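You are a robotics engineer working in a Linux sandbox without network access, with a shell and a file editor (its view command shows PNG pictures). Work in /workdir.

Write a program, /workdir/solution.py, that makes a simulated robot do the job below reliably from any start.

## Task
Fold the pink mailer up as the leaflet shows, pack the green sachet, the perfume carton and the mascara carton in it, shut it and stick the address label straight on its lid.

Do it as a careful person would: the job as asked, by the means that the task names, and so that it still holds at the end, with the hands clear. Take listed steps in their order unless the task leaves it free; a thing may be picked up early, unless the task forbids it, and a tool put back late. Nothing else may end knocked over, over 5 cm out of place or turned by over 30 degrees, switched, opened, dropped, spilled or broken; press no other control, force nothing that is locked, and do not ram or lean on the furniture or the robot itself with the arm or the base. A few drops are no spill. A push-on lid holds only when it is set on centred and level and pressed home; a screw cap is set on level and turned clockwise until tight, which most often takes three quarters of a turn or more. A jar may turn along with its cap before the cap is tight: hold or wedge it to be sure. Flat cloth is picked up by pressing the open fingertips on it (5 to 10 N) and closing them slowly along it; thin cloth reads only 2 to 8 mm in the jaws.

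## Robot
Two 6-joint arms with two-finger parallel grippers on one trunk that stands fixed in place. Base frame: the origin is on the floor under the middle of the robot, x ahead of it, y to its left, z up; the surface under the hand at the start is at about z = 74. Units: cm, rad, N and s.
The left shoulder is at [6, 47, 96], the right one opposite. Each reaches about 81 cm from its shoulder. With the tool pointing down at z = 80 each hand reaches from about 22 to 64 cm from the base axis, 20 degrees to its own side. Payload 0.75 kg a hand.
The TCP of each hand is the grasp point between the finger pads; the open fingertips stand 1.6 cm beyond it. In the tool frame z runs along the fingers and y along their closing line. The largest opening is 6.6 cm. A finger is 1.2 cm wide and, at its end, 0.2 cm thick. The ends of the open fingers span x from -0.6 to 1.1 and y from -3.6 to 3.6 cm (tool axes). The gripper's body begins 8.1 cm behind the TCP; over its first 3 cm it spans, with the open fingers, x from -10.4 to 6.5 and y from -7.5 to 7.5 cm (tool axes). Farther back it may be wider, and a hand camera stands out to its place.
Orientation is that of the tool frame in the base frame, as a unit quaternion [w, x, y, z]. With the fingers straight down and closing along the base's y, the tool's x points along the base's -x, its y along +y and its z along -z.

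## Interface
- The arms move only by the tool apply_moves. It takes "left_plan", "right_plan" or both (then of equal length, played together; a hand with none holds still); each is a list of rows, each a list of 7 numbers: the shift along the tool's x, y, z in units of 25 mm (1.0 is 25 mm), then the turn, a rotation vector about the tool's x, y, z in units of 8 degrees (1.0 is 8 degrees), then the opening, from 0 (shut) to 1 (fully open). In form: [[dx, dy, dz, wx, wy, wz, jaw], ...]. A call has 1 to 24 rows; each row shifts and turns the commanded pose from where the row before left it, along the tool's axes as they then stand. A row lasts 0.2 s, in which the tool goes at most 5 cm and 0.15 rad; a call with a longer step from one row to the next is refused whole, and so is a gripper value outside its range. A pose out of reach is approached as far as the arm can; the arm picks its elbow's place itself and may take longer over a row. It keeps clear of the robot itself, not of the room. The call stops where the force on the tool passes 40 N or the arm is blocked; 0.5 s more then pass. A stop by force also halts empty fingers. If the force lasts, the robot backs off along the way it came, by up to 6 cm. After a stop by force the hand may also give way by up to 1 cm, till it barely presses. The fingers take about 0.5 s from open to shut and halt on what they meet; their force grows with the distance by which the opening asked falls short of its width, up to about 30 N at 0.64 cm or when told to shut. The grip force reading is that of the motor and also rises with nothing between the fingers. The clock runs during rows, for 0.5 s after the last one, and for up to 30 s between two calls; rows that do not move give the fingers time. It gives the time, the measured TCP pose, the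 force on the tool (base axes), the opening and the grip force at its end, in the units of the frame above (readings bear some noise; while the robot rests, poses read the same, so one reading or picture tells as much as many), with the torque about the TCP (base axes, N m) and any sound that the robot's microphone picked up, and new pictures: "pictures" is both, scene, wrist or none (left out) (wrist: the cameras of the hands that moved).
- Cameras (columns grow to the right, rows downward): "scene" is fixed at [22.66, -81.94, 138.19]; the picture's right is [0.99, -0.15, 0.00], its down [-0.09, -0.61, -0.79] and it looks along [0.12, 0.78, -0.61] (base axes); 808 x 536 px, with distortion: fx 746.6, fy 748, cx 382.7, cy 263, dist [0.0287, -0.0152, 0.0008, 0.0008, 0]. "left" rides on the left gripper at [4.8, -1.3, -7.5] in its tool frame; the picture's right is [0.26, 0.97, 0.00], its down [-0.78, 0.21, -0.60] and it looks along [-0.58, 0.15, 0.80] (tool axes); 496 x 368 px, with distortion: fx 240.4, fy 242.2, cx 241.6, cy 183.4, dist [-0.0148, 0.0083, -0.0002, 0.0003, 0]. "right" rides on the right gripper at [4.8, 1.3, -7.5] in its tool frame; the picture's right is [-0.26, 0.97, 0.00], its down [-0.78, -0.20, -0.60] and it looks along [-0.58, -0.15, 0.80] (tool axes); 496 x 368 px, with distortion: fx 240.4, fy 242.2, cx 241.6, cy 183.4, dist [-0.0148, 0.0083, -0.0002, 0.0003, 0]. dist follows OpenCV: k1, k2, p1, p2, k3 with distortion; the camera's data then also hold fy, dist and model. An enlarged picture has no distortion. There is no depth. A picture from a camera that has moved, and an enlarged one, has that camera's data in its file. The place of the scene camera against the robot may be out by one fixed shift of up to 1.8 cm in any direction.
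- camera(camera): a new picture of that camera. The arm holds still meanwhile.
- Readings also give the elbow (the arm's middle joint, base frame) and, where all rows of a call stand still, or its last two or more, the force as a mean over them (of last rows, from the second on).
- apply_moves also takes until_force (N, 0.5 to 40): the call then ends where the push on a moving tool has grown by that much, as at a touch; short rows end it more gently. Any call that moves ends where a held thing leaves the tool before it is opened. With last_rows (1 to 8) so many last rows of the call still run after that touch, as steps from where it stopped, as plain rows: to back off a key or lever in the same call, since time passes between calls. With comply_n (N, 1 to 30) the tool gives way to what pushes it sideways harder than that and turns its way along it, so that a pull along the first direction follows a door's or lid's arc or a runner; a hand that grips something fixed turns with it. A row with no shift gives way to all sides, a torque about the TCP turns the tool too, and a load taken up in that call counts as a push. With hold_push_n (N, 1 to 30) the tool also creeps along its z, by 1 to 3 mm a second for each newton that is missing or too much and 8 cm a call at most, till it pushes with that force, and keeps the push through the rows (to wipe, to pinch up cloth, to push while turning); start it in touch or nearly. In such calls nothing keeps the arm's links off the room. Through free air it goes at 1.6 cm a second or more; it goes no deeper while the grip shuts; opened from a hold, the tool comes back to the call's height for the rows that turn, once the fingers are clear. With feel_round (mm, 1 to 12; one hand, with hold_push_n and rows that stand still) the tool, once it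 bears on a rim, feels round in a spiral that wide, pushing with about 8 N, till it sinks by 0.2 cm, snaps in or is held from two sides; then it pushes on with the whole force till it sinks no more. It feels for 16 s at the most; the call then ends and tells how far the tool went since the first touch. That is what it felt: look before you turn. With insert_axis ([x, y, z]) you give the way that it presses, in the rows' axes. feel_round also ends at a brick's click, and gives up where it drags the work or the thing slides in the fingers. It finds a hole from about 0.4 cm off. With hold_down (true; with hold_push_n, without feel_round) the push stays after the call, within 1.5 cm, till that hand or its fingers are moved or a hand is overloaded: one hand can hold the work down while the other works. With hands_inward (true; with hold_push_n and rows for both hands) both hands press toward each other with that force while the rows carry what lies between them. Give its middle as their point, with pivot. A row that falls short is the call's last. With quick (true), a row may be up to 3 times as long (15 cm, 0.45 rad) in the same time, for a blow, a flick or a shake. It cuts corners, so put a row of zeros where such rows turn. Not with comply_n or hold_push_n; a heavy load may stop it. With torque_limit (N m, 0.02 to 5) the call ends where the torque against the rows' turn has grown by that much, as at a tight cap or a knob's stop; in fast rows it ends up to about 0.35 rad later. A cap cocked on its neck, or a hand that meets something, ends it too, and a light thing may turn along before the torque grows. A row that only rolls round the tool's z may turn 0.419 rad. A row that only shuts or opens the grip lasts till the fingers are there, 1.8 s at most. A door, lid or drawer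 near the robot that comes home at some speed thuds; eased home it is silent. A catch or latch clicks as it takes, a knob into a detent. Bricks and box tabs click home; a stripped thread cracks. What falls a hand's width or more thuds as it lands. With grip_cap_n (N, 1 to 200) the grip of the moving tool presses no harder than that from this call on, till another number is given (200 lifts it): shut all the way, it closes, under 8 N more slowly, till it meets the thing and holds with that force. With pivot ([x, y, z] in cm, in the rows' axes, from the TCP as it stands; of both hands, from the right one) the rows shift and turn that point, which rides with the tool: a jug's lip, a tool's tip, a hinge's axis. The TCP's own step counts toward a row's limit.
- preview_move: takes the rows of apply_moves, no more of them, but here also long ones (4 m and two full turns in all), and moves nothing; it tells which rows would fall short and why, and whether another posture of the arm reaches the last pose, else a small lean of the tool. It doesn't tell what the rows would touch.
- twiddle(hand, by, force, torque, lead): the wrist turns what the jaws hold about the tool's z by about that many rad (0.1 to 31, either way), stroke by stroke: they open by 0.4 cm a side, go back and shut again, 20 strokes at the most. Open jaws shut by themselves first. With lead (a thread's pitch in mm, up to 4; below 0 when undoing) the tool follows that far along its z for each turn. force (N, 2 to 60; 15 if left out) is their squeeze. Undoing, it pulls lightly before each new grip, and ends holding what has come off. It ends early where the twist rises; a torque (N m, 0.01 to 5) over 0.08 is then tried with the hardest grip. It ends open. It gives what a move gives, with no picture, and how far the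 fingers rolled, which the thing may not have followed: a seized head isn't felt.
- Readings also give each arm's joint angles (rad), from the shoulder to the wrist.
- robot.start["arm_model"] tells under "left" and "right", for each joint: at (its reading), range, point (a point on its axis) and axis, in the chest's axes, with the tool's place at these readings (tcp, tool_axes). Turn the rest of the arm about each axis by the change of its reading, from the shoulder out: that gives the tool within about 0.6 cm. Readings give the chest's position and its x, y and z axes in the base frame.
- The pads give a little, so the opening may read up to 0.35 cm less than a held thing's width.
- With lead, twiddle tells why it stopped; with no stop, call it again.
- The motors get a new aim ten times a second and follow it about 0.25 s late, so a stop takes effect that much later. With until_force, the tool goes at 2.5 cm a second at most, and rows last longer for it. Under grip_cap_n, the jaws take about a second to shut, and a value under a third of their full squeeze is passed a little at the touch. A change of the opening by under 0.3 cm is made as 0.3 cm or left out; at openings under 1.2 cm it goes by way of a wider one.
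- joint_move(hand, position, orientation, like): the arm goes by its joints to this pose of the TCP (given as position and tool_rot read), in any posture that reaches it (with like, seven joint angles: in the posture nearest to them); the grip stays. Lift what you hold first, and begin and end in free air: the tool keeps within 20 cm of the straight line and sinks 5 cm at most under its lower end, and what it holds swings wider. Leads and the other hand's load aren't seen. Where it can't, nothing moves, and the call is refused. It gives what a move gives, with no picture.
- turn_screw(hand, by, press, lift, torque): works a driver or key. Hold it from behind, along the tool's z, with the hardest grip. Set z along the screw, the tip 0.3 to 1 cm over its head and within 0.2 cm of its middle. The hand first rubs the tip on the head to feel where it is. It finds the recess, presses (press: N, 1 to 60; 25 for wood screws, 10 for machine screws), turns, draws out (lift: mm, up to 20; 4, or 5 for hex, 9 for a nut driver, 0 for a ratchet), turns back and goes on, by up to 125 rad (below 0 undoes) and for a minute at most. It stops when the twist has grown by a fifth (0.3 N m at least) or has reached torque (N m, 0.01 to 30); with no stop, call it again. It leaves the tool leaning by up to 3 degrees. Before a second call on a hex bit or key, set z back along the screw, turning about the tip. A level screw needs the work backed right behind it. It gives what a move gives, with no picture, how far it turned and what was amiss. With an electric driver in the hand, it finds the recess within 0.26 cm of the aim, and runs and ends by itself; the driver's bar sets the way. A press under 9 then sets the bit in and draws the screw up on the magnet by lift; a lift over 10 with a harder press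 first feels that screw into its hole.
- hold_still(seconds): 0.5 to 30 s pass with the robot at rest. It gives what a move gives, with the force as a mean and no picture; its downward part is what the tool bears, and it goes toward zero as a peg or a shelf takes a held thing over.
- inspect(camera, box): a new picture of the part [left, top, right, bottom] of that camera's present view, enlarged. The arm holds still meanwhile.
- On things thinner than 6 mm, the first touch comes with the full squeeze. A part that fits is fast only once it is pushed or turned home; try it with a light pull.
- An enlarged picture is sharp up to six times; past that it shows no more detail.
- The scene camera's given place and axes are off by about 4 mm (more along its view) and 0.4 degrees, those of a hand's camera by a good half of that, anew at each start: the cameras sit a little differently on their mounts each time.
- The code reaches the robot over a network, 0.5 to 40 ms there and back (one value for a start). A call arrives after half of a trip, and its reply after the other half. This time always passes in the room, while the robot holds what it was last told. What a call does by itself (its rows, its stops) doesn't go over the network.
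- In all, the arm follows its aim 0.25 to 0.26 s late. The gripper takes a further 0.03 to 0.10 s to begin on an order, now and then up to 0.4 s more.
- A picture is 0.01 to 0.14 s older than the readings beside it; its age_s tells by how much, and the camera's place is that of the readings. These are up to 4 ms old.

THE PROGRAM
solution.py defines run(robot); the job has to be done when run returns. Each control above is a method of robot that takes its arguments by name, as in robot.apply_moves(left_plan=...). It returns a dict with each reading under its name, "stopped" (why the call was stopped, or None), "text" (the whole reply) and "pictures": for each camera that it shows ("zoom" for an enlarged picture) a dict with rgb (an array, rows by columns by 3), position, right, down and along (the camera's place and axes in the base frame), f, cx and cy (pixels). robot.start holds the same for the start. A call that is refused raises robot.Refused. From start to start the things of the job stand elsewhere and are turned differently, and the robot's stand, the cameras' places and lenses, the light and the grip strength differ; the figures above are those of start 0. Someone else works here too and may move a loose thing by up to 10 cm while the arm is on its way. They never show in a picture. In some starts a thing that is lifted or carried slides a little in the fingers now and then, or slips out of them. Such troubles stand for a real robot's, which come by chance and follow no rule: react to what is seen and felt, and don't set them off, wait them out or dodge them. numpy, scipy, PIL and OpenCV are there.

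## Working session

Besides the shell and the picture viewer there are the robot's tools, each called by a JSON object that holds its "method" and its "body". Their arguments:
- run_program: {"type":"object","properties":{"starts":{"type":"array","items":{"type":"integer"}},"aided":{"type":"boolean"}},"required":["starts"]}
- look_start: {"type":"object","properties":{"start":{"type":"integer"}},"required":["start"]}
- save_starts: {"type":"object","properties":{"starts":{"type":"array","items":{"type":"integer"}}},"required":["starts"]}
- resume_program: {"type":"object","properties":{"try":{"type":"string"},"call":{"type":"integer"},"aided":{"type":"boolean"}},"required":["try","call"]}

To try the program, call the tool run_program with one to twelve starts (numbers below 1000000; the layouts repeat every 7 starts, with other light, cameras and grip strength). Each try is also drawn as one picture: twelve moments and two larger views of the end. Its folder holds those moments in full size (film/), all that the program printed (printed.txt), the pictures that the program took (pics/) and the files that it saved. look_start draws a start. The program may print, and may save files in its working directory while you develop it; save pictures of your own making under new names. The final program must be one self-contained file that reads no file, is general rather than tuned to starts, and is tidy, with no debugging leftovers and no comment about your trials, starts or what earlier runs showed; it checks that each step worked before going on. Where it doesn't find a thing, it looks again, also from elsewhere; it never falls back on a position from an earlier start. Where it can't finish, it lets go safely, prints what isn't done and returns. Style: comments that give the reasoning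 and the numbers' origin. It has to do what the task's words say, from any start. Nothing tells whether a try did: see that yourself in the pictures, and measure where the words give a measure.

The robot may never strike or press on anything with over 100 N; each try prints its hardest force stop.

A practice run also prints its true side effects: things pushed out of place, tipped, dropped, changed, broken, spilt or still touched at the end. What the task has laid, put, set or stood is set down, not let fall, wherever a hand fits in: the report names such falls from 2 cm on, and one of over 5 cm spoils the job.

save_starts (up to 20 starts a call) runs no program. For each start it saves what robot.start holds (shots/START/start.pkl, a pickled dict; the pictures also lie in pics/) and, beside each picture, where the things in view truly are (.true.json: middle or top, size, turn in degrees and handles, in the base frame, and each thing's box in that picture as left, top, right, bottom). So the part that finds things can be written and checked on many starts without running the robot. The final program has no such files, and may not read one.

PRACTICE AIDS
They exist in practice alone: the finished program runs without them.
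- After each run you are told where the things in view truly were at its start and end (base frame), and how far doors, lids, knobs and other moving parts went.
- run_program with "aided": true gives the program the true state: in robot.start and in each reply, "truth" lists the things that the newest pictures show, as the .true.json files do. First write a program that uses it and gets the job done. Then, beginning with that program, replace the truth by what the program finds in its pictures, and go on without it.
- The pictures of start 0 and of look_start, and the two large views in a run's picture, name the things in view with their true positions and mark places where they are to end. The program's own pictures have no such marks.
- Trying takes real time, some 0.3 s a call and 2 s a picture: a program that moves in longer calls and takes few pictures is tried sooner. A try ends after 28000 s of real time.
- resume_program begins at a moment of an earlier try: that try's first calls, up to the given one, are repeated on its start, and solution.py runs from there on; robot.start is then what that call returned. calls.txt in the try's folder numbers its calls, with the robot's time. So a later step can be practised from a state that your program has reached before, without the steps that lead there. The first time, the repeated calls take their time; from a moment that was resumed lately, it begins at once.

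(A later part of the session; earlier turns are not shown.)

```bash
cd /workdir/dev && sed -n 1,270p p6_fold.py
```

```text
BENCH = vec(38.5, 1.0, 0.0)     # x, y, yaw at which both arms reach every panel and clear the stand
BACK_BENCH = vec(37.3, 1.5, rad(2))
SIDE_BENCH = {"right": vec(37, 3, 0), "left": vec(36, -0.5, 0)}
FLOOR_SPOT, FLOOR_LEAN = (-1, 2.6), (88, 19, 270)


def press(rig, hand, place, lean, force, jaw=0, above=3.0):
    """Waypoints that bring a hand down on the card, to hold it to the table."""
    return [rig.at(hand, (*place, above), lean, jaw), rig.at(hand, (*place, 0.7), lean, jaw, step=2),
            rig.at(hand, (*place, 0.3), lean, jaw, push=(0, 0, -force), step=1)]


def swing(hinge, radius, angle, behind=0.0):
    """Distance out and height of a point on a panel raised by angle, or behind its outer face."""
    c, s = np.cos(rad(angle)), np.sin(rad(angle))
    return hinge + radius * c + behind * s, HALF + radius * s - behind * c


def square_up(rig, goal):
    start = rig.belief.x[:3].copy()
    spots = {hand: ((3 if rig.folds(hand)["back"] < 45 else 0, 13), (90, 25, 90)) for hand in HANDS
             if sum(rig.folds(hand)[name] for name in ("outer", "top", "inner")) < 15}
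    for hand in [hand for hand in HANDS if hand not in spots][:1]:
        rig.queue(hand, [rig.at(hand, (*place, 11), FLOOR_LEAN, 0) for place in ((-3, 14), FLOOR_SPOT)])
        spots[hand] = FLOOR_SPOT, FLOOR_LEAN
    rig.plan({hand: press(rig, hand, place, (lean[0] + SIDE[hand] * deg(start[2]), *lean[1:]), 14) for hand, (place, lean) in spots.items()})
    steps = int(max(norm((goal - start)[:2]), 13 * abs(start[2] - goal[2])) / 1.5) + 1
    for t in np.arange(1, steps + 1) / steps:
        x, y, yaw = start + (goal - start) * t
        for hand, (place, lean) in spots.items():
            way = rig.way[hand]
            tip = rig.at(hand, (*place, 0.3), lean, 0, frame=(vec(x, y, TABLE), rz(yaw))).tip
            drag = 6 * (tip - way.tip) / norm(tip - way.tip)
            rig.queue(hand, [way._replace(tip=tip, push=drag - 14 * UP, step=2)])
    rig.pause(2)
    rig.plan({hand: rise(rig, hand, 5) for hand in spots})
    rig.expect_pose(goal)


def bring_to(rig, goal, slack):
    """Drag the mailer until it stands within slack (cm; 3 degrees count as one) of a bench.

    One finger alone cannot steer it, so the longer it takes, the less is asked."""
    for leniency in (1, 1, 1.3, 1.8, 2.5, 4):
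        if norm((rig.belief.x[:3] - goal) * (1, 1, 20)) < slack * leniency:
            return
        square_up(rig, goal)
        withdraw(rig)
    raise Blocked("the mailer would not be moved")


def hold(rig, hand, place, lean, force=15):
    """Press the card to the table with the shut fingertips, once the hand hovers over the place."""
    rig.plan({hand: press(rig, hand, place, lean, 10)[1:]})
    rig.pause(1)
    brace(rig, hand, np.zeros(3), force)


def brace(rig, hand, against, force=15):
    """The holder pushes back by most of what the other hand pushes; the table's friction takes the rest."""
    rig.queue(hand, [rig.way[hand]._replace(push=-0.6 * against * vec(1, 1, 0) - force * UP)])


def check_pinch(rig, hand, layers, what):
    """Shut jaws read 0.2 cm on one layer of card and 0.6 cm on two."""
    if rig.width(hand) < 0.3 * layers - 0.2:
        raise Blocked(f"the {hand} hand missed {what}")


def blend(start, goal, t):
    return {**start, **{name: start[name] + (angle - start[name]) * t for name, angle in goal.items()}}


Edge = namedtuple("Edge", "panel u v lean finger")
FRONT_EDGE = Edge("front", -11.9, 3, lambda angle: tool(0, 5, -90), -1)
WING_EDGE = Edge("wing", 17.4, 13.55, lambda angle: ry(-rad(ramp(angle, (5, 30), (13, 20)))) @ tool(90, 5, 90), 1)
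SIDE_EDGE = Edge("inner", 0, 22.33, lambda angle: tool(90, ramp(angle, (15, 50), (5, 20)), 90), 1)
PRY_PUSH = 13


def edge_at(edge, folds):
    """The place of an edge, the way from its hinge out to it when flat, and the angle by which its panel has risen."""
    p, R = locate(folds, *edge[:3])
    away = AWAY[panel_index("left", edge.panel)]
    return p, away, (deg(np.arctan2(R[2] @ away, away @ R @ away)) + 45) % 360 - 45


def over_edge(rig, hand, edge, above=4.0, step=4.0):
    p, away, angle = edge_at(edge, rig.folds(hand))
    return rig.at(hand, p + 1.3 * away + above * UP, edge.lean(angle), 1, edge.finger, step=step)


def pry(rig, hand, edge, goal):
    """One open finger's pad pushes level against a panel's edge and carries it up by friction."""
    folds = rig.folds(hand)
    (start, away, first), last = edge_at(edge, folds), edge_at(edge, blend(folds, goal, 1))[2]
    bite, force = np.clip(start[2] - HALF, 0, 1.7), PRY_PUSH * ramp(first, (2, 5), (1, 0.85))

    def at(angle, clear, push, step):
        p, lean = edge_at(edge, blend(folds, goal, (angle - first) / (last - first)))[0], edge.lean(angle)
        depth, pad = ramp(angle, (35, 70), (bite, 1.7)), lean[:, 2] @ away / lean[2, 2]
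        p += away * (clear - depth * min(pad, np.tan(rad(90 - max(angle, 1))))) - UP * (depth + HALF)
        return rig.at(hand, (*p[:2], max(p[2], 0.05)), lean, 1, edge.finger, push, step)

    def inward(angle):
        return -away * force * (ramp(angle, (3, 6, 20, 30, 45, 90), (0.85, 1, 1, 0.85, 0.65, 0.4))
                                * ramp(angle - first, (0, 30), (ramp(first, (5, 30), (1, 0.2)), 1)))

    down = -6 * UP * (bite < 1.5)
    rig.plan({hand: [over_edge(rig, hand, edge, 0.4 - bite, 2), at(first, 1.1, down, 1)]})
    rig.play()
    down *= ramp(rig.last[hand + "_wrist_force"][2], (3, 9), (2.2, 1))     # friction in the joints may have kept it off the table
    rig.queue(hand, [at(first, 1.1, down, 1), at(first, 0, inward(first) + down, 0.4)])
    brace(rig, OTHER[hand], rig.way[hand].push)
    rig.play()
    if (rig.pose(hand)[0] - rig.way[hand].tip)[:2] @ rig.way[hand].push[:2] > 2 * norm(inward(first)):
        raise Blocked(f"the {hand} finger rode over the edge")
    angle = first
    while angle < last:
        angle = min(last, angle + np.clip(0.35 * angle, 2.5, 12))
        rig.queue(hand, [at(angle, 0, inward(angle) + UP * ramp(angle, (10, 20), (1, -1)), 0.4 if angle < 30 else 0.9)])
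        brace(rig, OTHER[hand], rig.way[hand].push)
        rig.pause(0)
    rig.expect(hand, **goal)
    rig.play(chunk=8)


def sprung(folds):
    """Where creases come to rest after being folded this far."""
    return {name: max(0, 0.55 * (angle - 11)) for name, angle in folds.items()}


def let_go(rig, hand, edge, goal):
    """Ease the panel back to where it will rest, and lift the finger clear."""
    brace(rig, OTHER[hand], np.zeros(3))
    rig.expect(hand, **sprung(goal))
    rig.plan({hand: [over_edge(rig, hand, edge, above, 1.5) for above in (0, 3)]})
    rig.plan({OTHER[hand]: rise(rig, OTHER[hand], 2)})


def lift_edge(rig, hand, edge, goal, spot, lean, enough):
    """Pry until the edge rests at least this high. A finger that slips off leaves a slight set, which
    gives the next try a deeper bite."""
    holder = OTHER[hand]
    for attempt in range(7):
        rig.plan({hand: [over_edge(rig, hand, edge)], holder: [rig.at(holder, (*spot, 3), lean, 0)]})
        rig.look()
        if edge_at(edge, rig.folds(hand))[0][2] - HALF >= enough + (0 if attempt else 0.5):
            return
        try:
            hold(rig, holder, spot, lean)
            pry(rig, hand, edge, goal)
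        except Blocked as stop:
            print(f"prying the {edge.panel} panel again: {stop}")
        let_go(rig, hand, edge, goal)
    raise Blocked(f"the {edge.panel} panel would not lift")


def crease_front(rig):
    lean = (95, 44, 90)
    bring_to(rig, BENCH, 1)
    rig.plan({"left": [rig.at("left", (-6, 6, 10), FRONT_EDGE.lean(0), 1)], "right": [rig.at("right", (4.5, 9, 6), lean, 0)]})
    lift_edge(rig, "left", FRONT_EDGE, {"front": 33}, (4.5, -0.5), lean, 0.3)


def crease_wing(rig):
    lean = (80, 40, 90)
    bring_to(rig, BACK_BENCH, 1.2)
    rig.plan({"left": [rig.at("left", (4, 14, 10), (70, 20, 40), 1)], "right": [rig.at("right", (8, 5, 6), lean, 0)]})
    lift_edge(rig, "left", WING_EDGE, {"wing": 57}, (17, 3), lean, 1.5)


def raise_back(rig):
    hand, holder, low, spot, radius = "left", "right", (10, 41, -90), (0.0, -3), 10.8
    u, start = 5.66 + radius, rig.folds(hand)["back"]

    def lean(angle):
        bend, skew = ramp(angle, (0, 40, 95), (34, 26, 0)), ramp(angle, (0, 40, 95, 125, 148), (-3, 10, 26, 26, 33))
        return ry(-rad(min(angle, 141))) @ rx(rad(bend)) @ rz(-rad(skew)) @ tool(90, 90, 270)

    def at(angle, jaw=1, push=None, step=1.8, v=8.2):
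        out, z = swing(5.66, radius, angle, HALF)
        if push is None:
            push = (-3 * np.sin(rad(angle)), -2, 3 * np.cos(rad(angle)))
        return rig.at(hand, (out, v, z), lean(angle), jaw, -1, push=push, step=step)

    rig.plan({hand: [rig.at(hand, (u, 16, 12), (90, 40, 130), 1), rig.at(hand, (u, 17, 9), lean(0), 1, -1)],
              holder: [rig.at(holder, (2, 9, 9), (60, 25, -30), 0), rig.at(holder, (0, 3, 8), (10, 25, -90), 0), rig.at(holder, (*spot, 3), low, 0)]})
    rig.look()
    if start < 15:
        rig.plan({hand: [rig.at(hand, (u, 14.5, 0.8), lean(0), 1, -1, step=2)]})
        # A tip that is pushed along the table digs in like a chisel, so it keeps off it until the hinge is near.
        way_in = [rig.at(hand, (u, v, z), lean(0), 1, -1, push=(0, -inward, -down), step=0.9)
                  for v, z, inward, down in ((13.3, 0.55, 0, 0), (9.7, 0.45, 1, 0), (8.4, 0.05, 3, 1))]
    else:
        way_in = [at(start - 10, v=17, step=3), at(start - 10)]
    hold(rig, holder, spot, low, 13)
    rig.plan({hand: way_in})
    rig.pause(1)
    rig.play()
    rig.plan({hand: [at(angle) for angle in (6, 15, 25, 40, 60, 78, 93, 104) if angle > start - 10]})
    rig.expect(hand, back=104, wing=10)
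    rig.play()
    rig.plan({hand: [at(104, jaw, v=5.8) for jaw in (1, 0.75, 0.5, 0.25, 0)]})
    rig.pause(2)

    def held(angle, force, step=1.8):
        return at(angle, 0, (0, -0.2 * force, -force), step, 5.8)

    rig.plan({hand: [held(106, 9)]})
    rig.play()
    check_pinch(rig, hand, 1, "the lid")
    rig.plan({holder: rise(rig, holder, 1)})
    rig.pause(1)
    rig.play()
    rig.plan({holder: [rig.at(holder, (-4.5, -1, 2.5), (10, 37, -90), 0), rig.at(holder, (-4.5, 20, 5), (10, 33, -90), 0)]})
    rig.play()
    for angle, force in ((125, 9), (141, 10), (148, 12)):
        rig.plan({hand: [held(angle, force, 1)]})
        rig.expect(hand, back=angle)
        rig.play()
    rig.call("hold_still", seconds=6)
    rig.plan({hand: [held(angle, force) for angle, force in ((125, 9), (110, 8), (95, 6), (85, 3))]})
    rig.expect(hand, back=85, back_ear=-10)
    rig.expect(holder, back_ear=-10)
    rig.play()
    out, z = swing(5.66, radius, 84)
    rig.plan({hand: [rig.at(hand, (out, 5.8, z), lean(84), 0.7)]})
    rig.pause(2)
    rig.plan({hand: [rig.at(hand, (out, 17, z + 5), lean(84), 0.7)]})


def raise_front(rig):
    hand, holder, spot, lean = "left", "right", (2, 7.6), (85, 43, 90)
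    edge = FRONT_EDGE._replace(v=-2.3)
    bring_to(rig, BENCH, 1.2)
    rig.plan({hand: [rig.at(hand, (-7, 12, 12), edge.lean(0), 1)], holder: [rig.at(holder, (-1, 16, 9), lean, 0)]})
    rig.plan({hand: [over_edge(rig, hand, edge)], holder: [rig.at(holder, (*spot, 3), lean, 0)]})
    rig.look()
    hold(rig, holder, spot, lean)
    pry(rig, hand, edge, {"front": 85})

    def go(angle, force):
        p, R = locate({"front": angle}, "front", -10.2, edge.v, HALF)
        rig.queue(hand, [rig.at(hand, p, (0, ramp(angle, (90, 130), (5, 15)), -90), ramp(angle, (100, 140), (1, 0.3)), -1, force * R[:, 2], 1.2)])
        brace(rig, holder, rig.way[hand].push)
        rig.pause(0)

    for angle in (100, 115, 130, 140, 148):
        go(angle, 7)
    rig.expect(hand, front=146)
    rig.play()
    rig.call("hold_still", seconds=6)
    for angle, force in ((130, 4), (110, 2), (90, 0), (70, 0)):
        go(angle, force)
    for side in HANDS:
        rig.expect(side, front=84, front_ear=-12)
    rig.plan({hand: rise(rig, hand, 5), holder: [rig.at(holder, (0, 9, 3), lean, 0)]})


EAR_IN = 75


def take_places(rig, hand, way):
    """From the parked hands: this one turns beside the box and goes to its way, the other hovers over the floor."""
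    holder = OTHER[hand]
    rig.plan({hand: [way._replace(tip=rig.at(hand, (-4, 19, 13), FLOOR_LEAN, 0).tip), way],
              holder: [rig.at(holder, place, FLOOR_LEAN, 0) for place in ((-3, 14, 12), (*FLOOR_SPOT, 9), (*FLOOR_SPOT, 3))]})
```

```bash
cd /workdir/dev && sed -n 271,520p p6_fold.py
```

```text
def fold_ear(rig, hand, ear):
    end, jaws, azimuths = (1, (0.6, 0.35, 0.5), (98, 86, 71)) if ear == "back ear" else (-1, (0.6, 0, 0), (82, 82, 92))
    folds = rig.folds(hand)

    def at(angle, beyond=0.0, clear=0.0, force=0.0, step=1.5):
        radius = ramp(angle, (100, 150), (3.8, 3.2)) + beyond
        p, R = locate({**folds, ear: angle}, ear, end * 6.8, 8.98 + radius, 0.2 + clear)
        lean = ramp(angle, (20, 100, 150), azimuths) + end * max(0, -angle), 53, ramp(angle, (80, 120), (0, 15 * (end > 0)))
        return rig.at(hand, (*p[:2], max(p[2], 1.3)), lean, ramp(angle, (50, 100, 150), jaws), end, force * R[:, 2], step)

    start = max(folds[ear] - 30, -14)
    rig.plan({hand: [way._replace(tip=way.tip + z * UP) for way, z in
                     ((at(start, 2.5, 1.3, step=4), 2.7), (at(start, clear=1.3), 1.5), (at(start, clear=1.3), 0))]})
    rig.play()
    rig.plan({hand: [at(a, force=2) for a in np.linspace(start, 152, 9)]})
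    rig.expect(hand, **{ear: 152})
    rig.play(chunk=3)
    rig.call("hold_still", seconds=4)
    rig.plan({hand: [at(a) for a in (130, 100)] + [rig.at(hand, (0, 16, 5), (90, 52, 0), rig.way[hand].jaw, step=3)]})
    rig.expect(hand, **{ear: 90})
    rig.play()


def fold_ears(rig, hand):
    bring_to(rig, BENCH, 2)
    take_places(rig, hand, rig.at(hand, (0, 16, 6), (90, 52, 0), 0.8))
    rig.look()
    hold(rig, OTHER[hand], FLOOR_SPOT, FLOOR_LEAN)
    for ear in ("back ear", "front ear"):
        if rig.folds(hand)[ear] < EAR_IN:
            fold_ear(rig, hand, ear)
    rig.expect(hand, front=76, back=69)


def straighten(rig, hand):
    holder, lean = OTHER[hand], (90, 19, 270)
    take_places(rig, hand, rig.at(hand, (-9, 9, 10), lean, 0))
    hold(rig, holder, FLOOR_SPOT, FLOOR_LEAN)

    def front(angle, step):
        return rig.at(hand, locate({"front": angle}, "front", -10.3, 7, 0.8)[0], lean, 0, step=step)

    def back(angle, v, step):
        return rig.at(hand, locate({"back": angle, "lid": 0, "wing": 0}, "wing", 18, v, 0.8)[0], lean, 0, step=step)

    rig.plan({hand: [front(60, 3), front(95, 1)]})
    rig.play()
    rig.call("hold_still", seconds=3)
    rig.plan({hand: [front(70, 0.7), rig.at(hand, (-8, 12, 10), lean, 0), rig.at(hand, (-2, 17, 12), lean, 0), back(52, 16.5, 4), back(52, 12, 3), back(93, 12, 1.5)]})
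    rig.play()
    rig.call("hold_still", seconds=3)
    rig.plan({hand: [back(72, 12, 0.7), back(68, 17, 3)]})
    rig.expect(hand, front=86, back=85)


WING_CLEAR = 8      # degrees of set at which a wing's edge comes into the path of the side wall


def flatten_wing(rig, hand):
    """A wing that has been pried keeps a set. Bent back past flat by its spring of 12 degrees, it loses it."""
    folds = rig.folds(hand)
    if folds["wing"] < WING_CLEAR - 5:
        return

    def at(angle, jaw, v=11.2, step=1.5):
        return rig.at(hand, locate({**folds, "wing": angle}, "wing", 18.3, v)[0], (90 - angle, 58, 0), jaw, step=step)

    start = min(folds["wing"], 45)
    take_places(rig, hand, at(start, 0.8, 17, 3))
    hold(rig, OTHER[hand], FLOOR_SPOT, FLOOR_LEAN)
    rig.plan({hand: [at(start, jaw) for jaw in (0.8, 0.5, 0.25, 0)]})
    rig.pause(2)
    rig.play()
    check_pinch(rig, hand, 1, "the wing")
    rig.plan({hand: [at(-17, 0, step=0.6)]})
    rig.pause(10)
    rig.plan({hand: [at(0, 0), at(0, 0.8)]})
    rig.pause(2)
    rig.plan({hand: [at(0, 0.8, 17, 3)]})
    rig.expect(hand, wing=0)


def crease_side(rig, hand):
    take_places(rig, hand, over_edge(rig, hand, SIDE_EDGE, above=7))
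    lift_edge(rig, hand, SIDE_EDGE, {"outer": 10, "top": 45, "inner": 45}, FLOOR_SPOT, FLOOR_LEAN, 3.5)


def lift_side(rig, hand):
    holder = OTHER[hand]

    def at(outer, inner, jaw, clear=0.0, beyond=0.0, step=1.5):
        p, R = locate({"outer": outer, "top": 0, "inner": inner}, "inner", 0, 20.2 + beyond, clear)
        return rig.at(hand, p, (90, 90 - outer - inner, 90), jaw, step=step)

    def deep(outer, top, jaw, beyond=0.0, step=1.5):
        p, R = locate({"outer": outer, "top": top}, "top", -3.8, 15.15 + beyond)
        return rig.at(hand, p, R @ rz(rad(10)) @ tool(90, 90, 90), jaw, step=step)

    folds = rig.folds(hand)
    risen = np.clip(folds["outer"], 0, 28)
    start = partial(at, risen, np.clip(edge_at(SIDE_EDGE, folds)[2] + 28, 52, 70) - risen)
    rig.plan({hand: [start(1, 1.2, 5, 3)]})
    hold(rig, holder, FLOOR_SPOT, FLOOR_LEAN)
    rig.plan({hand: [start(1, 1.2, -0.3), start(0.6, 0.5), start(0.3), start(0)]})
    rig.pause(2)
    rig.play()
    check_pinch(rig, hand, 1, "the inner wall")
    rig.plan({hand: [at(outer, inner, 0) for outer, inner in ((max(risen, 10), 76), (28, 58), (42, 38), (60, 10))]})
    rig.expect(hand, outer=60, inner=10)
    rig.play()
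    rig.plan({hand: [at(42, 5, 0), at(42, 5, 0.8)]})
    rig.pause(2)
    rig.expect(hand, outer=30, top=0, inner=20)
    rig.look()
    rig.plan({hand: [deep(42, 0, jaw) for jaw in (0.8, 0.5, 0.25, 0)]})
    rig.pause(2)
    rig.expect(hand, outer=42, inner=0)
    rig.play()
    rig.plan({hand: [deep(outer, top, 0, 0.5 * min(top / 88, 1)) for outer, top in ((36, 20), (24, 42), (9, 70), (3, 102))]})
    rig.expect(hand, outer=3, top=102)
    rig.play()
    rig.call("hold_still", seconds=6)
    rig.plan({hand: [deep(outer, top, 0, 0.5) for outer, top in ((30, 70), (50, 55))]})
    rig.expect(hand, outer=50, top=55)
    rig.play()
    rig.plan({hand: [deep(32, 60, 0, 0.5), deep(32, 60, 0.8, 0.5)]})
    rig.pause(2)
    rig.plan({hand: [deep(32, 60, 0.8, 9, 3)]})
    rig.expect(hand, outer=25, top=56, inner=22)
    rig.look()


def side_way(rig, hand, v, z, tilt, width, inward=0.0, down=0.0, step=1.0):
    lean = rx(-rad(tilt)) @ ry(-rad(ramp(tilt, (10, 40, 55), (20, 10, 5)))) @ tool(90, 0, 90)
    return rig.at(hand, (-1.0, v, z), lean, width / (2 * HALF_OPEN), 1, (0, -inward, -down), step)


def raise_side(rig, hand):
    at = partial(side_way, rig, hand)
    rig.plan({hand: [at(19, 9, 30, 0, step=3), at(17.7, 1.5, 30, 0, step=2), at(15, 1.2, 38, 0)]})
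    rig.play()
    rig.plan({hand: [at(13.5, 1.5, 42, 0, 1), at(11.5, 3.6, 42, 0, 2), at(9.5, 4.3, 42, 0, 3)]})
    rig.expect(hand, outer=90)
    rig.play()
    rig.call("hold_still", seconds=5)
    rig.plan({hand: [at(12, 4, 42, 0), at(15.5, 3.4, 42, 0), at(17.2, 3.4, 48, 4.8, step=2)]})
    rig.expect(hand, outer=50)
    rig.look()


def roll_side(rig, hand):
    holder, at = OTHER[hand], partial(side_way, rig, hand)
    rig.plan({hand: [at(v, z, tilt, 4.8, 1.5) for v, z, tilt in ((14, 3.4, 55), (12, 3.5, 55), (10.7, 3.8, 53))]
              + [at(9.5, 3.9, 48, 4.8, 2.5)]})
    rig.expect(hand, outer=90, inner=35)
    rig.play()
    if norm(rig.pose(hand)[0] - rig.way[hand].tip) > 1.7:
        rig.plan({hand: [at(12, 3.5, 55, 4.8), at(17.2, 3.4, 48, 4.8, step=2)]})
        rig.expect(hand, outer=50, top=30, inner=10)
        rig.play()
        raise Blocked("the side wall was caught on its way over")
    rig.plan({hand: [at(9.5, 3.8, 33, 4.8, 2.5), at(9.5, 3.7, 18, 4.6, 2.5), at(9.5, 3.7, 18, 4.6)]})
    rig.expect(hand, top=70, inner=47)
    rig.play()
    rig.plan({holder: rise(rig, holder, 8) + [rig.at(holder, (-3, 14, 11), FLOOR_LEAN, 0)]})
    rig.play()


def lock_side(rig, hand):
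    """Squeeze the inner wall home and drag it down until both of its tabs click into the floor."""
    at, clicks = partial(side_way, rig, hand), rig.clicks

    def nip(z, tilt, width, down=0.0):
        return at(9.5 + (z - 6.5) * np.tan(rad(tilt)), z, tilt, width, 0, down, 0.6)

    rig.plan({hand: [at(9.5, 3.3, 5, 4), nip(2.8, -6, 3.4)]})
    for squeeze, grip in ((1.45, 9), (0, 12), (1.45, 14)):
        rig.plan({hand: [nip(2.6, -15, 2.8), nip(2.5, -15, 2.3)]})
        rig.expect(hand, top=75, inner=100)
        rig.play(grip_cap_n=200)
        rig.plan({hand: [nip(2.4, -15, 2, 3)._replace(jaw=squeeze / (2 * HALF_OPEN))]})
        rig.pause(3)
        rig.play()
        if rig.clicks < clicks + 2:
            rig.plan({hand: [nip(z, -15, 2.2, down)._replace(jaw=0) for z, down in ((2.1, 10), (1.3, 10 + grip))]})
            rig.pause(2)
            rig.play(grip_cap_n=grip)
        rig.plan({hand: [nip(1.5, -15, 2.8, 3)]})
        rig.pause(1)
        if rig.clicks >= clicks + 2:
            rig.plan({hand: [at(10.6, 2.5, -3, 4), at(11.3, 3, 0, 4.8), at(11.3, 9, 0, 4.8, step=2)]})
            rig.expect(hand, outer=90, top=82, inner=97)
            rig.play(grip_cap_n=200)
            return
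    raise Blocked("the tabs did not click")


def unroll_side(rig, hand):
    """Back out the way the hand came, with the box held down: a wall that springs open would cling to the fingers."""
    holder, at = OTHER[hand], partial(side_way, rig, hand)
    rig.plan({hand: [at(9.9, 2.8, -3, 3.6), at(9.8, 3.3, 5, 4), at(9.7, 3.6, 18, 4.6)]})
    rig.plan({holder: [rig.at(holder, (*FLOOR_SPOT, z), FLOOR_LEAN, 0) for z in (9, 3)]})
    rig.play(grip_cap_n=200)
    hold(rig, holder, FLOOR_SPOT, FLOOR_LEAN)
    rig.plan({hand: [at(9.7, 3.9, 48, 4.8), at(12, 3.5, 55, 4.8), at(17.2, 3.4, 48, 4.8, step=2)]})
    rig.expect(hand, outer=70, top=60, inner=80)
    rig.look()


def press_ridge(rig, hand):
    """Tabs that have only caught the rims of their slots go home under a push on the wall's top."""
    at, clicks = partial(side_way, rig, hand), rig.clicks
    rig.plan({hand: [at(15, 9, 25, 0, step=3)]})
    for v in (8.9, 8.55, 9.2):
        rig.plan({hand: [at(v, 8.2, 10, 0, step=2), at(v, 6.9, 10, 0, step=0.7), at(v, 6.6, 10, 0, down=20)]})
        rig.pause(2)
        rig.plan({hand: [at(v, 8.2, 10, 0)]})
        rig.play()
        if rig.clicks >= clicks + 2:
            break
    rig.expect(hand, outer=90, top=82, inner=97)


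def fold_side(rig, hand):
    """Take a side wall on from wherever it has got to."""
    def creased():
        return rig.folds(hand)["top"] + rig.folds(hand)["inner"] > 45

    if rig.folds(hand)["wing"] > WING_CLEAR:
        raise Blocked("the lid's wing stands in the way")
    bring_to(rig, SIDE_BENCH[hand], 1.5)
    if creased():
        take_places(rig, hand, side_way(rig, hand, 20, 10, 30, 0, step=3))
        hold(rig, OTHER[hand], FLOOR_SPOT, FLOOR_LEAN)
    else:
        crease_side(rig, hand)
        lift_side(rig, hand)
        if not creased():
            raise Blocked("the top of the side wall did not crease")
    raise_side(rig, hand)
    roll_side(rig, hand)
    try:
        lock_side(rig, hand)
    except Blocked as stop:
        print(f"trouble locking the {hand} side wall: {stop}")
        unroll_side(rig, hand)
        if rig.folds(hand)["outer"] > 80:
            press_ridge(rig, hand)
```

```bash
cd /workdir/dev && cat p7_shut.py p8_goods.py p9_job.py
```

```text
SHUTTING_PLACE = vec(35, 3, rad(-8))


def flap_way(rig, hand, folds, angle, jaw, beyond=0.0, step=1.5):
    p, R = locate({**folds, "flap": angle}, "flap", 23.9 + beyond, 2.5 + 0.3 * beyond)
    return rig.at(hand, p, R @ tool(162, 90, 90), jaw, push=(0, 0, -3 * (jaw == 0)), step=step)


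def grip_flap(rig, hand):
    at = partial(flap_way, rig, hand, rig.folds(hand), rig.folds(hand)["flap"])
    rig.plan({hand: [rig.at(hand, (3, 15, 24), (90, 30, 0), 1), at(1, 6, 4), at(1, step=2)],
              OTHER[hand]: [rig.at(OTHER[hand], (-2, 20, 16), (90, 50, 180), 1)]})
    rig.play()
    rig.plan({hand: [at(0.4), at(0)]})
    rig.pause(2)
    rig.look()
    check_pinch(rig, hand, 1, "the tuck flap")


def crease_flap(rig, hand):
    at = partial(flap_way, rig, hand, rig.folds(hand))
    rig.plan({hand: [at(angle, 0) for angle in (15, 30, 50, 70, 88, 105) if angle > rig.folds(hand)["flap"]]})
    rig.expect(hand, flap=105)
    rig.play(chunk=7)
    rig.call("hold_still", seconds=3)
    rig.plan({hand: [at(85, 0), at(58, 0), at(58, 0.5)]})
    rig.pause(1)
    rig.plan({hand: [at(58, 0.5, 6.5, 2), rig.at(hand, (-2, 19, 22), (90, 45, 90), 1), rig.at(hand, (6, 20, 18), (90, 55, 180), 1)]})
    rig.expect(hand, flap=56)
    rig.look()


def wing_way(rig, hand, folds, angle, width, clear=0.0, force=0.0, step=1.2):
    p, R = locate({**folds, "wing": angle}, "wing", 17.6, 8.18 + 3.8, HALF + clear)
    lean = locate(folds, "lid", 0, 0)[1] @ tool(ramp(angle, (60, 130), (125, 112)), 90, 270)
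    return rig.at(hand, p, lean, width / (2 * HALF_OPEN), 1, force * R[:, 2], step)


def squeeze_wing(rig, hand):
    folds = rig.folds(hand)
    at, start = partial(wing_way, rig, hand, folds), folds["wing"]
    first = at(start, 6.2, 2.2, step=3)
    rig.plan({hand: [first._replace(tip=first.tip - 7 * first.R[:, 2], step=4), first]})
    rig.play()
    angles = [start] + [angle for angle in (25, 45, 65, 90, 110, 130, 150) if angle > start]
    rig.plan({hand: [at(angle, ramp(angle, (100, 150), (6.2, 4)), force=2) for angle in angles]})
    rig.expect(hand, wing=150)
    rig.play(chunk=4)
    rig.plan({hand: [at(172, 0.8)._replace(jaw=0, push=-3 * UP)]})
    rig.pause(2)
    rig.expect(hand, wing=172)
    rig.look()
    check_pinch(rig, hand, 2, "the lid's wing")


def crease_lid(rig):
    folds = rig.folds("left")

    def held(hand, angle):
        return wing_way(rig, hand, {**folds, "lid": angle}, 172, 0.8)._replace(jaw=0, push=-4 * UP)

    rig.plan({hand: [held(hand, angle) for angle in (12, 24, 40, 56) if angle > folds["lid"]] for hand in HANDS})
    rig.expect("left", lid=56)
    rig.play(chunk=5)
    rig.call("hold_still", seconds=6)
    folds["lid"] = 33
    start = rig.belief.x[:3].copy()
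    for t in np.linspace(0.25, 1, 4):
        rig.expect_pose(start + (SHUTTING_PLACE - start) * t)
        rig.plan({hand: [held(hand, ramp(t, (0, 1), (56, 33)))._replace(step=2)] for hand in HANDS})
    rig.expect("left", lid=33)
    rig.play()
    for angle, width in ((150, 4), (120, 5.5), (90, 6.2)):
        rig.plan({hand: [wing_way(rig, hand, folds, angle, width)] for hand in HANDS})
        for hand in HANDS:
            rig.expect(hand, wing=angle)
        rig.play()
    rig.plan({hand: [rig.way[hand]._replace(tip=rig.way[hand].tip - 7 * rig.way[hand].R[:, 2], step=2)] for hand in HANDS})
    for hand in HANDS:
        rig.expect(hand, lid=27, wing=103)


def crease_top(rig):
    grip_flap(rig, "left")
    squeeze_wing(rig, "right")
    crease_flap(rig, "left")
    squeeze_wing(rig, "left")
    crease_lid(rig)


def shut_lid(rig, hand):
    folds, other = rig.folds(hand), OTHER[hand]

    def corner(lid, flap, clear=0.0, back=0.0, down=0.0, step=1.0):
        """One fingertip on the lid, the other on the flap."""
        a = locate({**folds, "lid": lid, "flap": flap}, "flap", 22.8 + 3.4, -1, HALF)[0]
        b = locate({**folds, "lid": lid}, "lid", 22.8 - 3, -1, HALF)[0]
        lean = ry(-np.arctan2(*(b - a)[[2, 0]])) @ tool(90, 20 + 3 * clear, 0)
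        return rig.at(hand, b - clear * lean[:, 2], lean, norm(b - a) / (2 * HALF_OPEN), 1, (back, 0, -down), step)

    def on_lid(lid, lean, width, down=0.0, clear=0.0, step=1.0):
        b = locate({**folds, "lid": lid}, "lid", 22.8 - 3, -1, HALF)[0]
        return rig.at(hand, b + clear * UP, ry(-rad(lean)) @ tool(90, 20, 0), width / (2 * HALF_OPEN), 1, (0, 0, -down), step)

    def stop(clear, force=0.0, v=0.0, step=3.0):
        return rig.at(other, (6.1 + clear, v + 2, 4 + 0.4 * v), (110, 62, 0), 0, push=(-force, 0, 0), step=step)

    rig.plan({other: [rig.at(other, (3, 19, 17), (90, 45, 0), 0), stop(2, v=12), stop(2), stop(0.2, step=1)],
              hand: [rig.at(hand, (-2, 14, 22), (90, 20, 0), 1)] + [corner(folds["lid"], folds["flap"], clear, step=3) for clear in (4, 0.5)]})
    rig.play()
    for lid, flap, back, down in ((42, 70, 0, 2), (48, 85, 2, 3), (52, 100, 5, 4), (55, 115, 7, 4), (62, 118, 7, 4), (70, 118, 7, 4)):
        rig.plan({hand: [corner(lid, flap, 0, back, down)], other: [stop(0.2, 0.7 * back)]})
        rig.expect(hand, lid=lid, flap=flap)
        rig.play()
    rig.plan({hand: [on_lid(71, 15, 5.5, 4)], other: [stop(0.2)]})
    rig.expect(hand, flap=100)
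    rig.play()
    for lid, down in ((80, 5), (88, 6), (92, 8)):
        rig.plan({hand: [on_lid(lid, 5, 6.6, down)]})
        rig.expect(hand, lid=lid, flap=90)
        rig.play()
    rig.call("hold_still", seconds=6)
    rig.plan({hand: [on_lid(90, 5, 6.6, 0, clear) for clear in (0, 2, 8)], other: [stop(2), stop(2, v=12)]})


def search(rig, hand, find, what):
    """Look down on the table on this hand's side from several places, until find(views) gives something."""
    for x, y, z in ((38.5, 36, 26), (46, 42, 24), (31, 42, 24), (38, 26, 26), (40, 52, 24)):
        rig.plan({hand: [rig.at(hand, (x, y, z), (90, -12, 0), 1, frame=(TABLE * UP, np.eye(3)))]})
        found = find(rig.glance())
        if found is not None:
            return found
    raise Blocked(f"the {what} is not to be seen")


SACHET_HEIGHT, SACHET_BITE = 8.0, 1.5
CARTON_TILT = 13
GOODS_GRIP = 14     # N: firm for a few grams, and gentle on a thin carton


def bite_of(size):
    return SACHET_BITE if size[2] > 2 else max(size[2] - 0.45, 0.4)


def pick_up(rig, good):
    """Pinch a good across its width from above and lift it; gives its shape.

    Someone may move it meanwhile, so it is seen again from every height, last with the fingers beside it."""
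    def find(views):
        return locate_good([views["right"], views["scene"]], good)

    def at(up, gap, step):
        lean = (90, 0, 0) if sight.size[2] > 2 else (-90, CARTON_TILT, 180)
        return rig.at("right", (0, 0, up), lean, min(gap / (2 * HALF_OPEN), 1), step=step, frame=(sight.top, rz(sight.yaw)))

    sight, stage = search(rig, "right", find, good.name), 0
    for _ in range(10):
        goal = (at(8, 6.6, 4), at(1.2, 6.6, 2), at(-bite_of(sight.size), sight.size[0] + 3, 0.8))[stage]
        rig.plan({"right": [goal]})
        before, sight = sight, find(rig.glance())
        if sight is None and stage == 0:
            raise Blocked(f"lost sight of the {good.name}")
        sight = sight or before
        still = norm(sight.top - before.top) < 0.7 and abs(np.sin(sight.yaw - before.yaw)) < 0.2
        arrived = rig.pose("right")[0][2] < goal.tip[2] + 0.6
        if stage == 2 and still and arrived:
            break
        if stage == 2:
            rig.plan({"right": rise(rig, "right", 3)})
        stage = 2 if stage == 1 and still else 1
    else:
        raise Blocked(f"could not get the fingers round the {good.name}")
    rig.plan({"right": [goal._replace(jaw=0)]})
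    rig.pause(5)
    rig.play(grip_cap_n=GOODS_GRIP)
    # The pads give by up to 0.35 cm, and the sachet's sealed rim is 0.3 cm thick.
    if not max(sight.size[0] - 0.6, 0.1) < rig.width("right") < sight.size[0] + 0.5:
        raise Blocked(f"the {good.name} is not squarely in the fingers")
    rig.plan({"right": [goal._replace(tip=vec(*goal.tip[:2], z), jaw=0, step=step) for z, step in ((goal.tip[2] + 2.5, 1), (TABLE + 15, 2.5))]})
    rig.play(carrying=True)
    return sight.size


def lay_sachet(rig):
    foot = vec(-0.7, -6.6, 2 * HALF)

    def at(angle, tilt, width, up=0.0, back=0.0, step=1.0):
        """The lower finger bears the sachet's upper end, which has sunk by this angle."""
        lean = tool(88, tilt, 270)
        end = foot + rx(-rad(angle)) @ vec(0, 0.3, SACHET_HEIGHT) + vec(0, back, up + 0.3 * np.sin(rad(angle)))
        tip = end + ramp(angle, (40, 75), (SACHET_BITE, 1.2)) * lean[:, 2]
        return rig.at("right", tip, lean, width / (2 * HALF_OPEN), -1, step=step)

    def held(tilt, *place):
        return at(tilt, tilt, 0.6, *place)._replace(jaw=0)

    rig.plan({"right": [held(10, 8.5, 19, 3.5)]})
    rig.look(carrying=True)
    rig.plan({"right": [held(10, 8.5, 8, 3.5), held(20, 8.5, 2.5, 3), held(33, 2, 0.5, 2), held(33)]})
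    rig.pause(1)
    rig.play(carrying=True)
    rig.plan({"right": [at(36, 33, 2.4)]})
    rig.pause(2)
    rig.plan({"right": [at(50, 28, 4), at(62, 22, 5), at(70, 17, 5.5), at(76, 15, 5.5), at(76, 15, 5.5, -0.2, 1.9, 0.4)]})
    rig.pause(2)
    rig.play(grip_cap_n=200)
    rig.plan({"right": [at(76, 10, 4.5, 2, 1.2), at(76, 10, 4.5, 10, 1.2, 2.5)]})


def lay_flat(rig, size, v, azimuth, under):
    def at(up, gap=0.0, down=0.0, step=1.0, out=0.0):
        place = 0.4 - 0.1 * out, v + out, 2 * HALF + under + size[2] - bite_of(size) + up
        return rig.at("right", place, (azimuth, CARTON_TILT, 180), min(gap / (2 * HALF_OPEN), 1), push=(0, 0, -down), step=step)

    rig.plan({"right": [at(10, step=3.5, out=15)]})
    rig.look(carrying=True)
    rig.plan({"right": [at(8.5, step=3.5), at(1.5, step=2), at(0, down=2, step=0.6)]})
    rig.pause(1)
    rig.play(carrying=True)
    rig.plan({"right": [at(0, size[0] + 0.9)]})
    rig.pause(2)
    rig.plan({"right": [at(2, size[0] + 0.9), at(11, size[0] + 0.9, step=3)]})
    rig.play(grip_cap_n=200)


BERTHS = {SACHET.name: (-2, 0, 0), PERFUME.name: (3.1, 0, 0), MASCARA.name: (-3, 30, 0.6)}


def pack(rig, good):
    size = pick_up(rig, good)
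    for _ in range(2):
        try:
            return lay_sachet(rig) if size[2] > 2 else lay_flat(rig, size, *BERTHS[good.name])
        except Blocked:
            if rig.jaw["right"] > 0 or rig.width("right") < 0.1:
                raise
            rig.plan({"right": rise(rig, "right", max(TABLE + 15 - rig.way["right"].tip[2], 1))})
            rig.play(carrying=True)
    rig.plan({"right": [rig.at("right", (0, 17, z), (90, 0, 0), 0, step=step) for z, step in ((15, 3), (0.6, 1))]})
    rig.play(until_force=6)
    raise Blocked(f"the {good.name} would not go in and was set down beside the box")


def is_packed(rig, good):
    """Whether the hand's camera, from over the box, sees a good patch of the good's colour on its floor."""
    for place, lean in (((-3, 6, 15), (90, 0, 0)), ((-2.5, 0, 15), (20, 13, 180))):
        rig.plan({"right": [rig.at("right", (-3, 16, 15), lean, 1), rig.at("right", place, lean, 1)]})
        view = rig.glance()["right"]
        origin, axes = rig.frame()
        floor = origin + np.array(list(product(np.arange(-5, 5.1, 0.25), np.arange(-7.5, 7.6, 0.25), [1.2]))) @ axes.T
        pixel = view.project(floor)[0]
        seen = (view.sample(pixel[None], good_evidence(view, good))[0] > 0.5) & view.inside(pixel)
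        if seen.sum() * 0.25 ** 2 > 3:
            return True
    return False


def pack_good(rig, good):
    for _ in range(4):
        try:
            pack(rig, good)
        except Blocked as stop:
            print(f"trouble with the {good.name}: {stop}")
            withdraw(rig, blocked=True)
        packed = is_packed(rig, good)
        withdraw(rig)
        if packed:
            return
    raise Unfinished(f"packing the {good.name}")


LABEL_PLACE = (0.1, -1.8)
STAND_EDGE = vec(17.5, 83.3)      # x and z of the stand's upper front edge
RAIL = np.array(list(product((-3.6, 2.5), (-7.5, 7.5), (-7.5, -10.3))))       # corners of the fingers' rail, in the tool frame


def label_lean(slope):
    return ry(rad(slope)) @ tool(54, 90, 90)


def holds_label(rig):
    """Paper reads as no opening at all, but it raises the motor's force by 10 to 35 % over that of empty jaws."""
    return rig.last["left_gripper_force"] > 1.04 * rig.empty_grip


def clears_stand(rig, hand, way):
    """The robot keeps 1.5 cm from its stand, going by its motors' readings; the true pose has to clear it too."""
    poses = (way.tip - way.R @ TIP, way.R), chain(hand, rig.motor_angles(hand, way.tip, way.R))[:2]
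    corners = np.concatenate([p + RAIL @ R.T for p, R in poses])
    return norm(np.maximum(corners[:, ::2] - STAND_EDGE, 0), axis=1).min() > 1.9


def take_label(rig):
    def find(views):
        return locate_label(views["left"], rig.fingers)

    x, y, yaw = search(rig, "left", find, "address label")
    rig.plan({"left": [rig.at("left", (1, 3, FEEDER_TOP + 10), (90, -8, 0), 1, frame=(vec(x, y, TABLE), rz(yaw)))]})
    closer = find(rig.glance())
    x, y, yaw = (x, y, yaw) if closer is None else closer
    frame = vec(x, y, TABLE + FEEDER_TOP) - rz(yaw)[:, 0] * (LABEL_LENGTH / 2 - LABEL_OVERHANG), rz(yaw)      # at the feeder's edge

    def at(ahead, up, slope, width=0.0, finger=0, step=1.5):
        return rig.at("left", (ahead, 0, up), label_lean(slope), width / (2 * HALF_OPEN), finger, step=step, frame=frame)

    slope = next((slope for slope in (44, 52) if clears_stand(rig, "left", at(-4.2, -1.8, slope, 6.6, 1))), 60)
    below, (ahead, _, up) = ramp(slope, (44, 60), (1.8, 1.3)), ry(rad(slope)) @ vec(-1.38, 0, -0.7)
    rig.plan({"left": [at(-4.2, 7, slope, 6.6, 1, 4), at(-4.2, -below, slope, 6.6, 1, 2)]})
    rig.play()
    rig.plan({"left": [at(-3.1, -below, slope, 5, 1)] + [at(ahead, up, slope, width) for width in (3.5, 2, 1, 0)]})
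    rig.pause(3)
    rig.play(insist=True)
    if not holds_label(rig):
        raise Blocked("the fingers missed the label")
    rig.plan({"left": [at(ahead, up, max(slope, steep), step=1) for ahead, up, steep in ((-0.8, 2, 45), (0.7, 4.5, 50), (2.2, 7.5, 55))]
              + [at(2.2, 11, 45, step=1)]})
    rig.play(insist=True)


def stick_label(rig):
    u, v = LABEL_PLACE
    far = u + LABEL_LENGTH / 2

    def held(ahead, up, width=0.0, back=0.0, step=1.0):
        lean = label_lean(45)
        return rig.at("left", vec(far - ahead, v, LID_TOP + up) - back * lean[:, 2], lean, width / (2 * HALF_OPEN), step=step)

    def dab(strip, across, up, force=0.0, step=1.5):
        place = far - (strip + 0.5) * LABEL_LENGTH / 3, across - v, LID_TOP + up
        return rig.at("right", place, (100, 35, 90), 0, push=(0, 0, -force), step=step)

    take_label(rig)
    rig.plan({"left": [held(4.7, 11, step=3), held(4.7, 8.5, step=2)]})
    rig.look(insist=True)
    rig.plan({"left": [held(4.7, 6.8), held(4.7, 5.4), held(5.7, 4), held(6.4, 2.5)], "right": [dab(-0.1, 14, 8, step=4)]})
    rig.play(insist=True)
    rig.plan({"right": [dab(-0.1, 3, 6, step=4), dab(-0.1, 0, 1.5), dab(-0.1, 0, 0, 7, 0.5)]})
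    rig.pause(2)
    rig.play(insist=True)
    rig.plan({"left": [held(6.4, 2.7, 1.4)]})
    rig.pause(3)
    rig.plan({"left": [held(ahead, up, 1.4, step=0.6) for ahead, up in ((7.8, 2.3), (9.5, 2), (10.5, 3))]})
    rig.play(chunk=4, insist=True)
    rig.plan({"left": [held(6, 7, 1.4, 12, 3)]})
    for strip, across in product((0, 1, 2), (-1.7, 1.7)):
        rig.plan({"right": rise(rig, "right", 1.2)[:1] + [dab(strip, across, 1.2, step=2), dab(strip, across, 0, 7, 0.6)]})
        rig.pause(2)
    rig.plan({"right": [dab(2, 1.7, 2), dab(2, 3, 9, step=3)]})
    rig.play(insist=True)


def label_on_lid(rig):
    """The label's u, v and turn on the lid as the parked hands' cameras see it, or None."""
    views = [view for view in rig.views().values() if view.hand]
    maps = [(np.where(view.pink, -1, 1) * (view.tone.max(2) > 0.5)).astype(np.float32) for view in views]
    origin, axes = rig.frame()
    start = vec(*(origin + axes @ (*LABEL_PLACE, 0))[:2], rig.belief.x[2])
    share, pose = fit_label(views, maps, LID_TOP, rectangle(-5, 5, 5), start)
    return vec(*((vec(*pose[:2], TABLE) - origin) @ axes)[:2], deg(pose[2] - start[2])) if share > 0.3 else None


def fold_at_least(rig, hand, **least):
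    folds = rig.folds(hand)
    return all(folds[name.replace("_", " ")] >= angle for name, angle in least.items())


def find_blank(rig):
    calibrate(rig)
    withdraw(rig)


def raise_walls(rig):
    achieve(rig, "creasing the front wall", partial(fold_at_least, rig, "left", front=2.5), crease_front)
    achieve(rig, "the back wall", partial(fold_at_least, rig, "left", back=60), crease_wing, raise_back)
    achieve(rig, "the front wall", partial(fold_at_least, rig, "left", front=60), raise_front)


def tuck_ears(rig):
    for hand in HANDS:
        done = partial(fold_at_least, rig, hand, front_ear=EAR_IN, back_ear=EAR_IN)
        achieve(rig, f"the {hand} ears", done, partial(fold_ears, hand=hand))
    upright = partial(fold_at_least, rig, "left", front=81, back=78)
    if not upright():
        achieve(rig, "setting the walls upright", upright, partial(straighten, hand="right"))


def lock_wall(rig, hand):
    clicks = rig.clicks
    achieve(rig, f"the {hand} side wall", lambda: rig.clicks >= clicks + 2 and fold_at_least(rig, hand, outer=82),
            partial(flatten_wing, hand=hand), partial(fold_side, hand=hand), tries=5)
    rig.settle(hand, outer=89.6, top=82, inner=97.3, front_ear=89.5, back_ear=89.5)
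    if hand == "left":
        rig.settle(hand, front=89.5, back=89.5)


def shut(rig):
    def creased():
        return all(fold_at_least(rig, hand, wing=85, flap=40, lid=12) for hand in HANDS)

    achieve(rig, "creasing the lid, its wings and its flap", creased, crease_top)
    achieve(rig, "shutting the lid", partial(fold_at_least, rig, "left", lid=82), partial(shut_lid, hand="left"))


def label(rig):
    achieve(rig, "sticking the label", lambda: label_on_lid(rig) is not None, stick_label)
    print("the label lies at u, v = %.1f, %.1f cm on the lid, turned by %.0f degrees" % tuple(label_on_lid(rig)))


JOB = [("find the blank", find_blank), ("raise the front and back walls", raise_walls), ("fold the ears in", tuck_ears),
       *((f"lock the {hand} side wall", partial(lock_wall, hand=hand)) for hand in ("right", "left")),
       *((f"pack the {good.name}", partial(pack_good, good=good)) for good in (SACHET, PERFUME, MASCARA)),
       ("shut the mailer", shut), ("stick the label on", label)]


def run(robot):
    rig = Rig(robot)
    for number, (name, step) in enumerate(JOB):
        try:
            step(rig)
        except (Unfinished, Blocked) as trouble:
            print("gave up on", trouble)
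            print("not done:", "; ".join(name for name, _ in JOB[number:]))
            if isinstance(trouble, Blocked):
                with suppress(Unfinished):
                    withdraw(rig, blocked=True)
            return
        print("done:", name)
```

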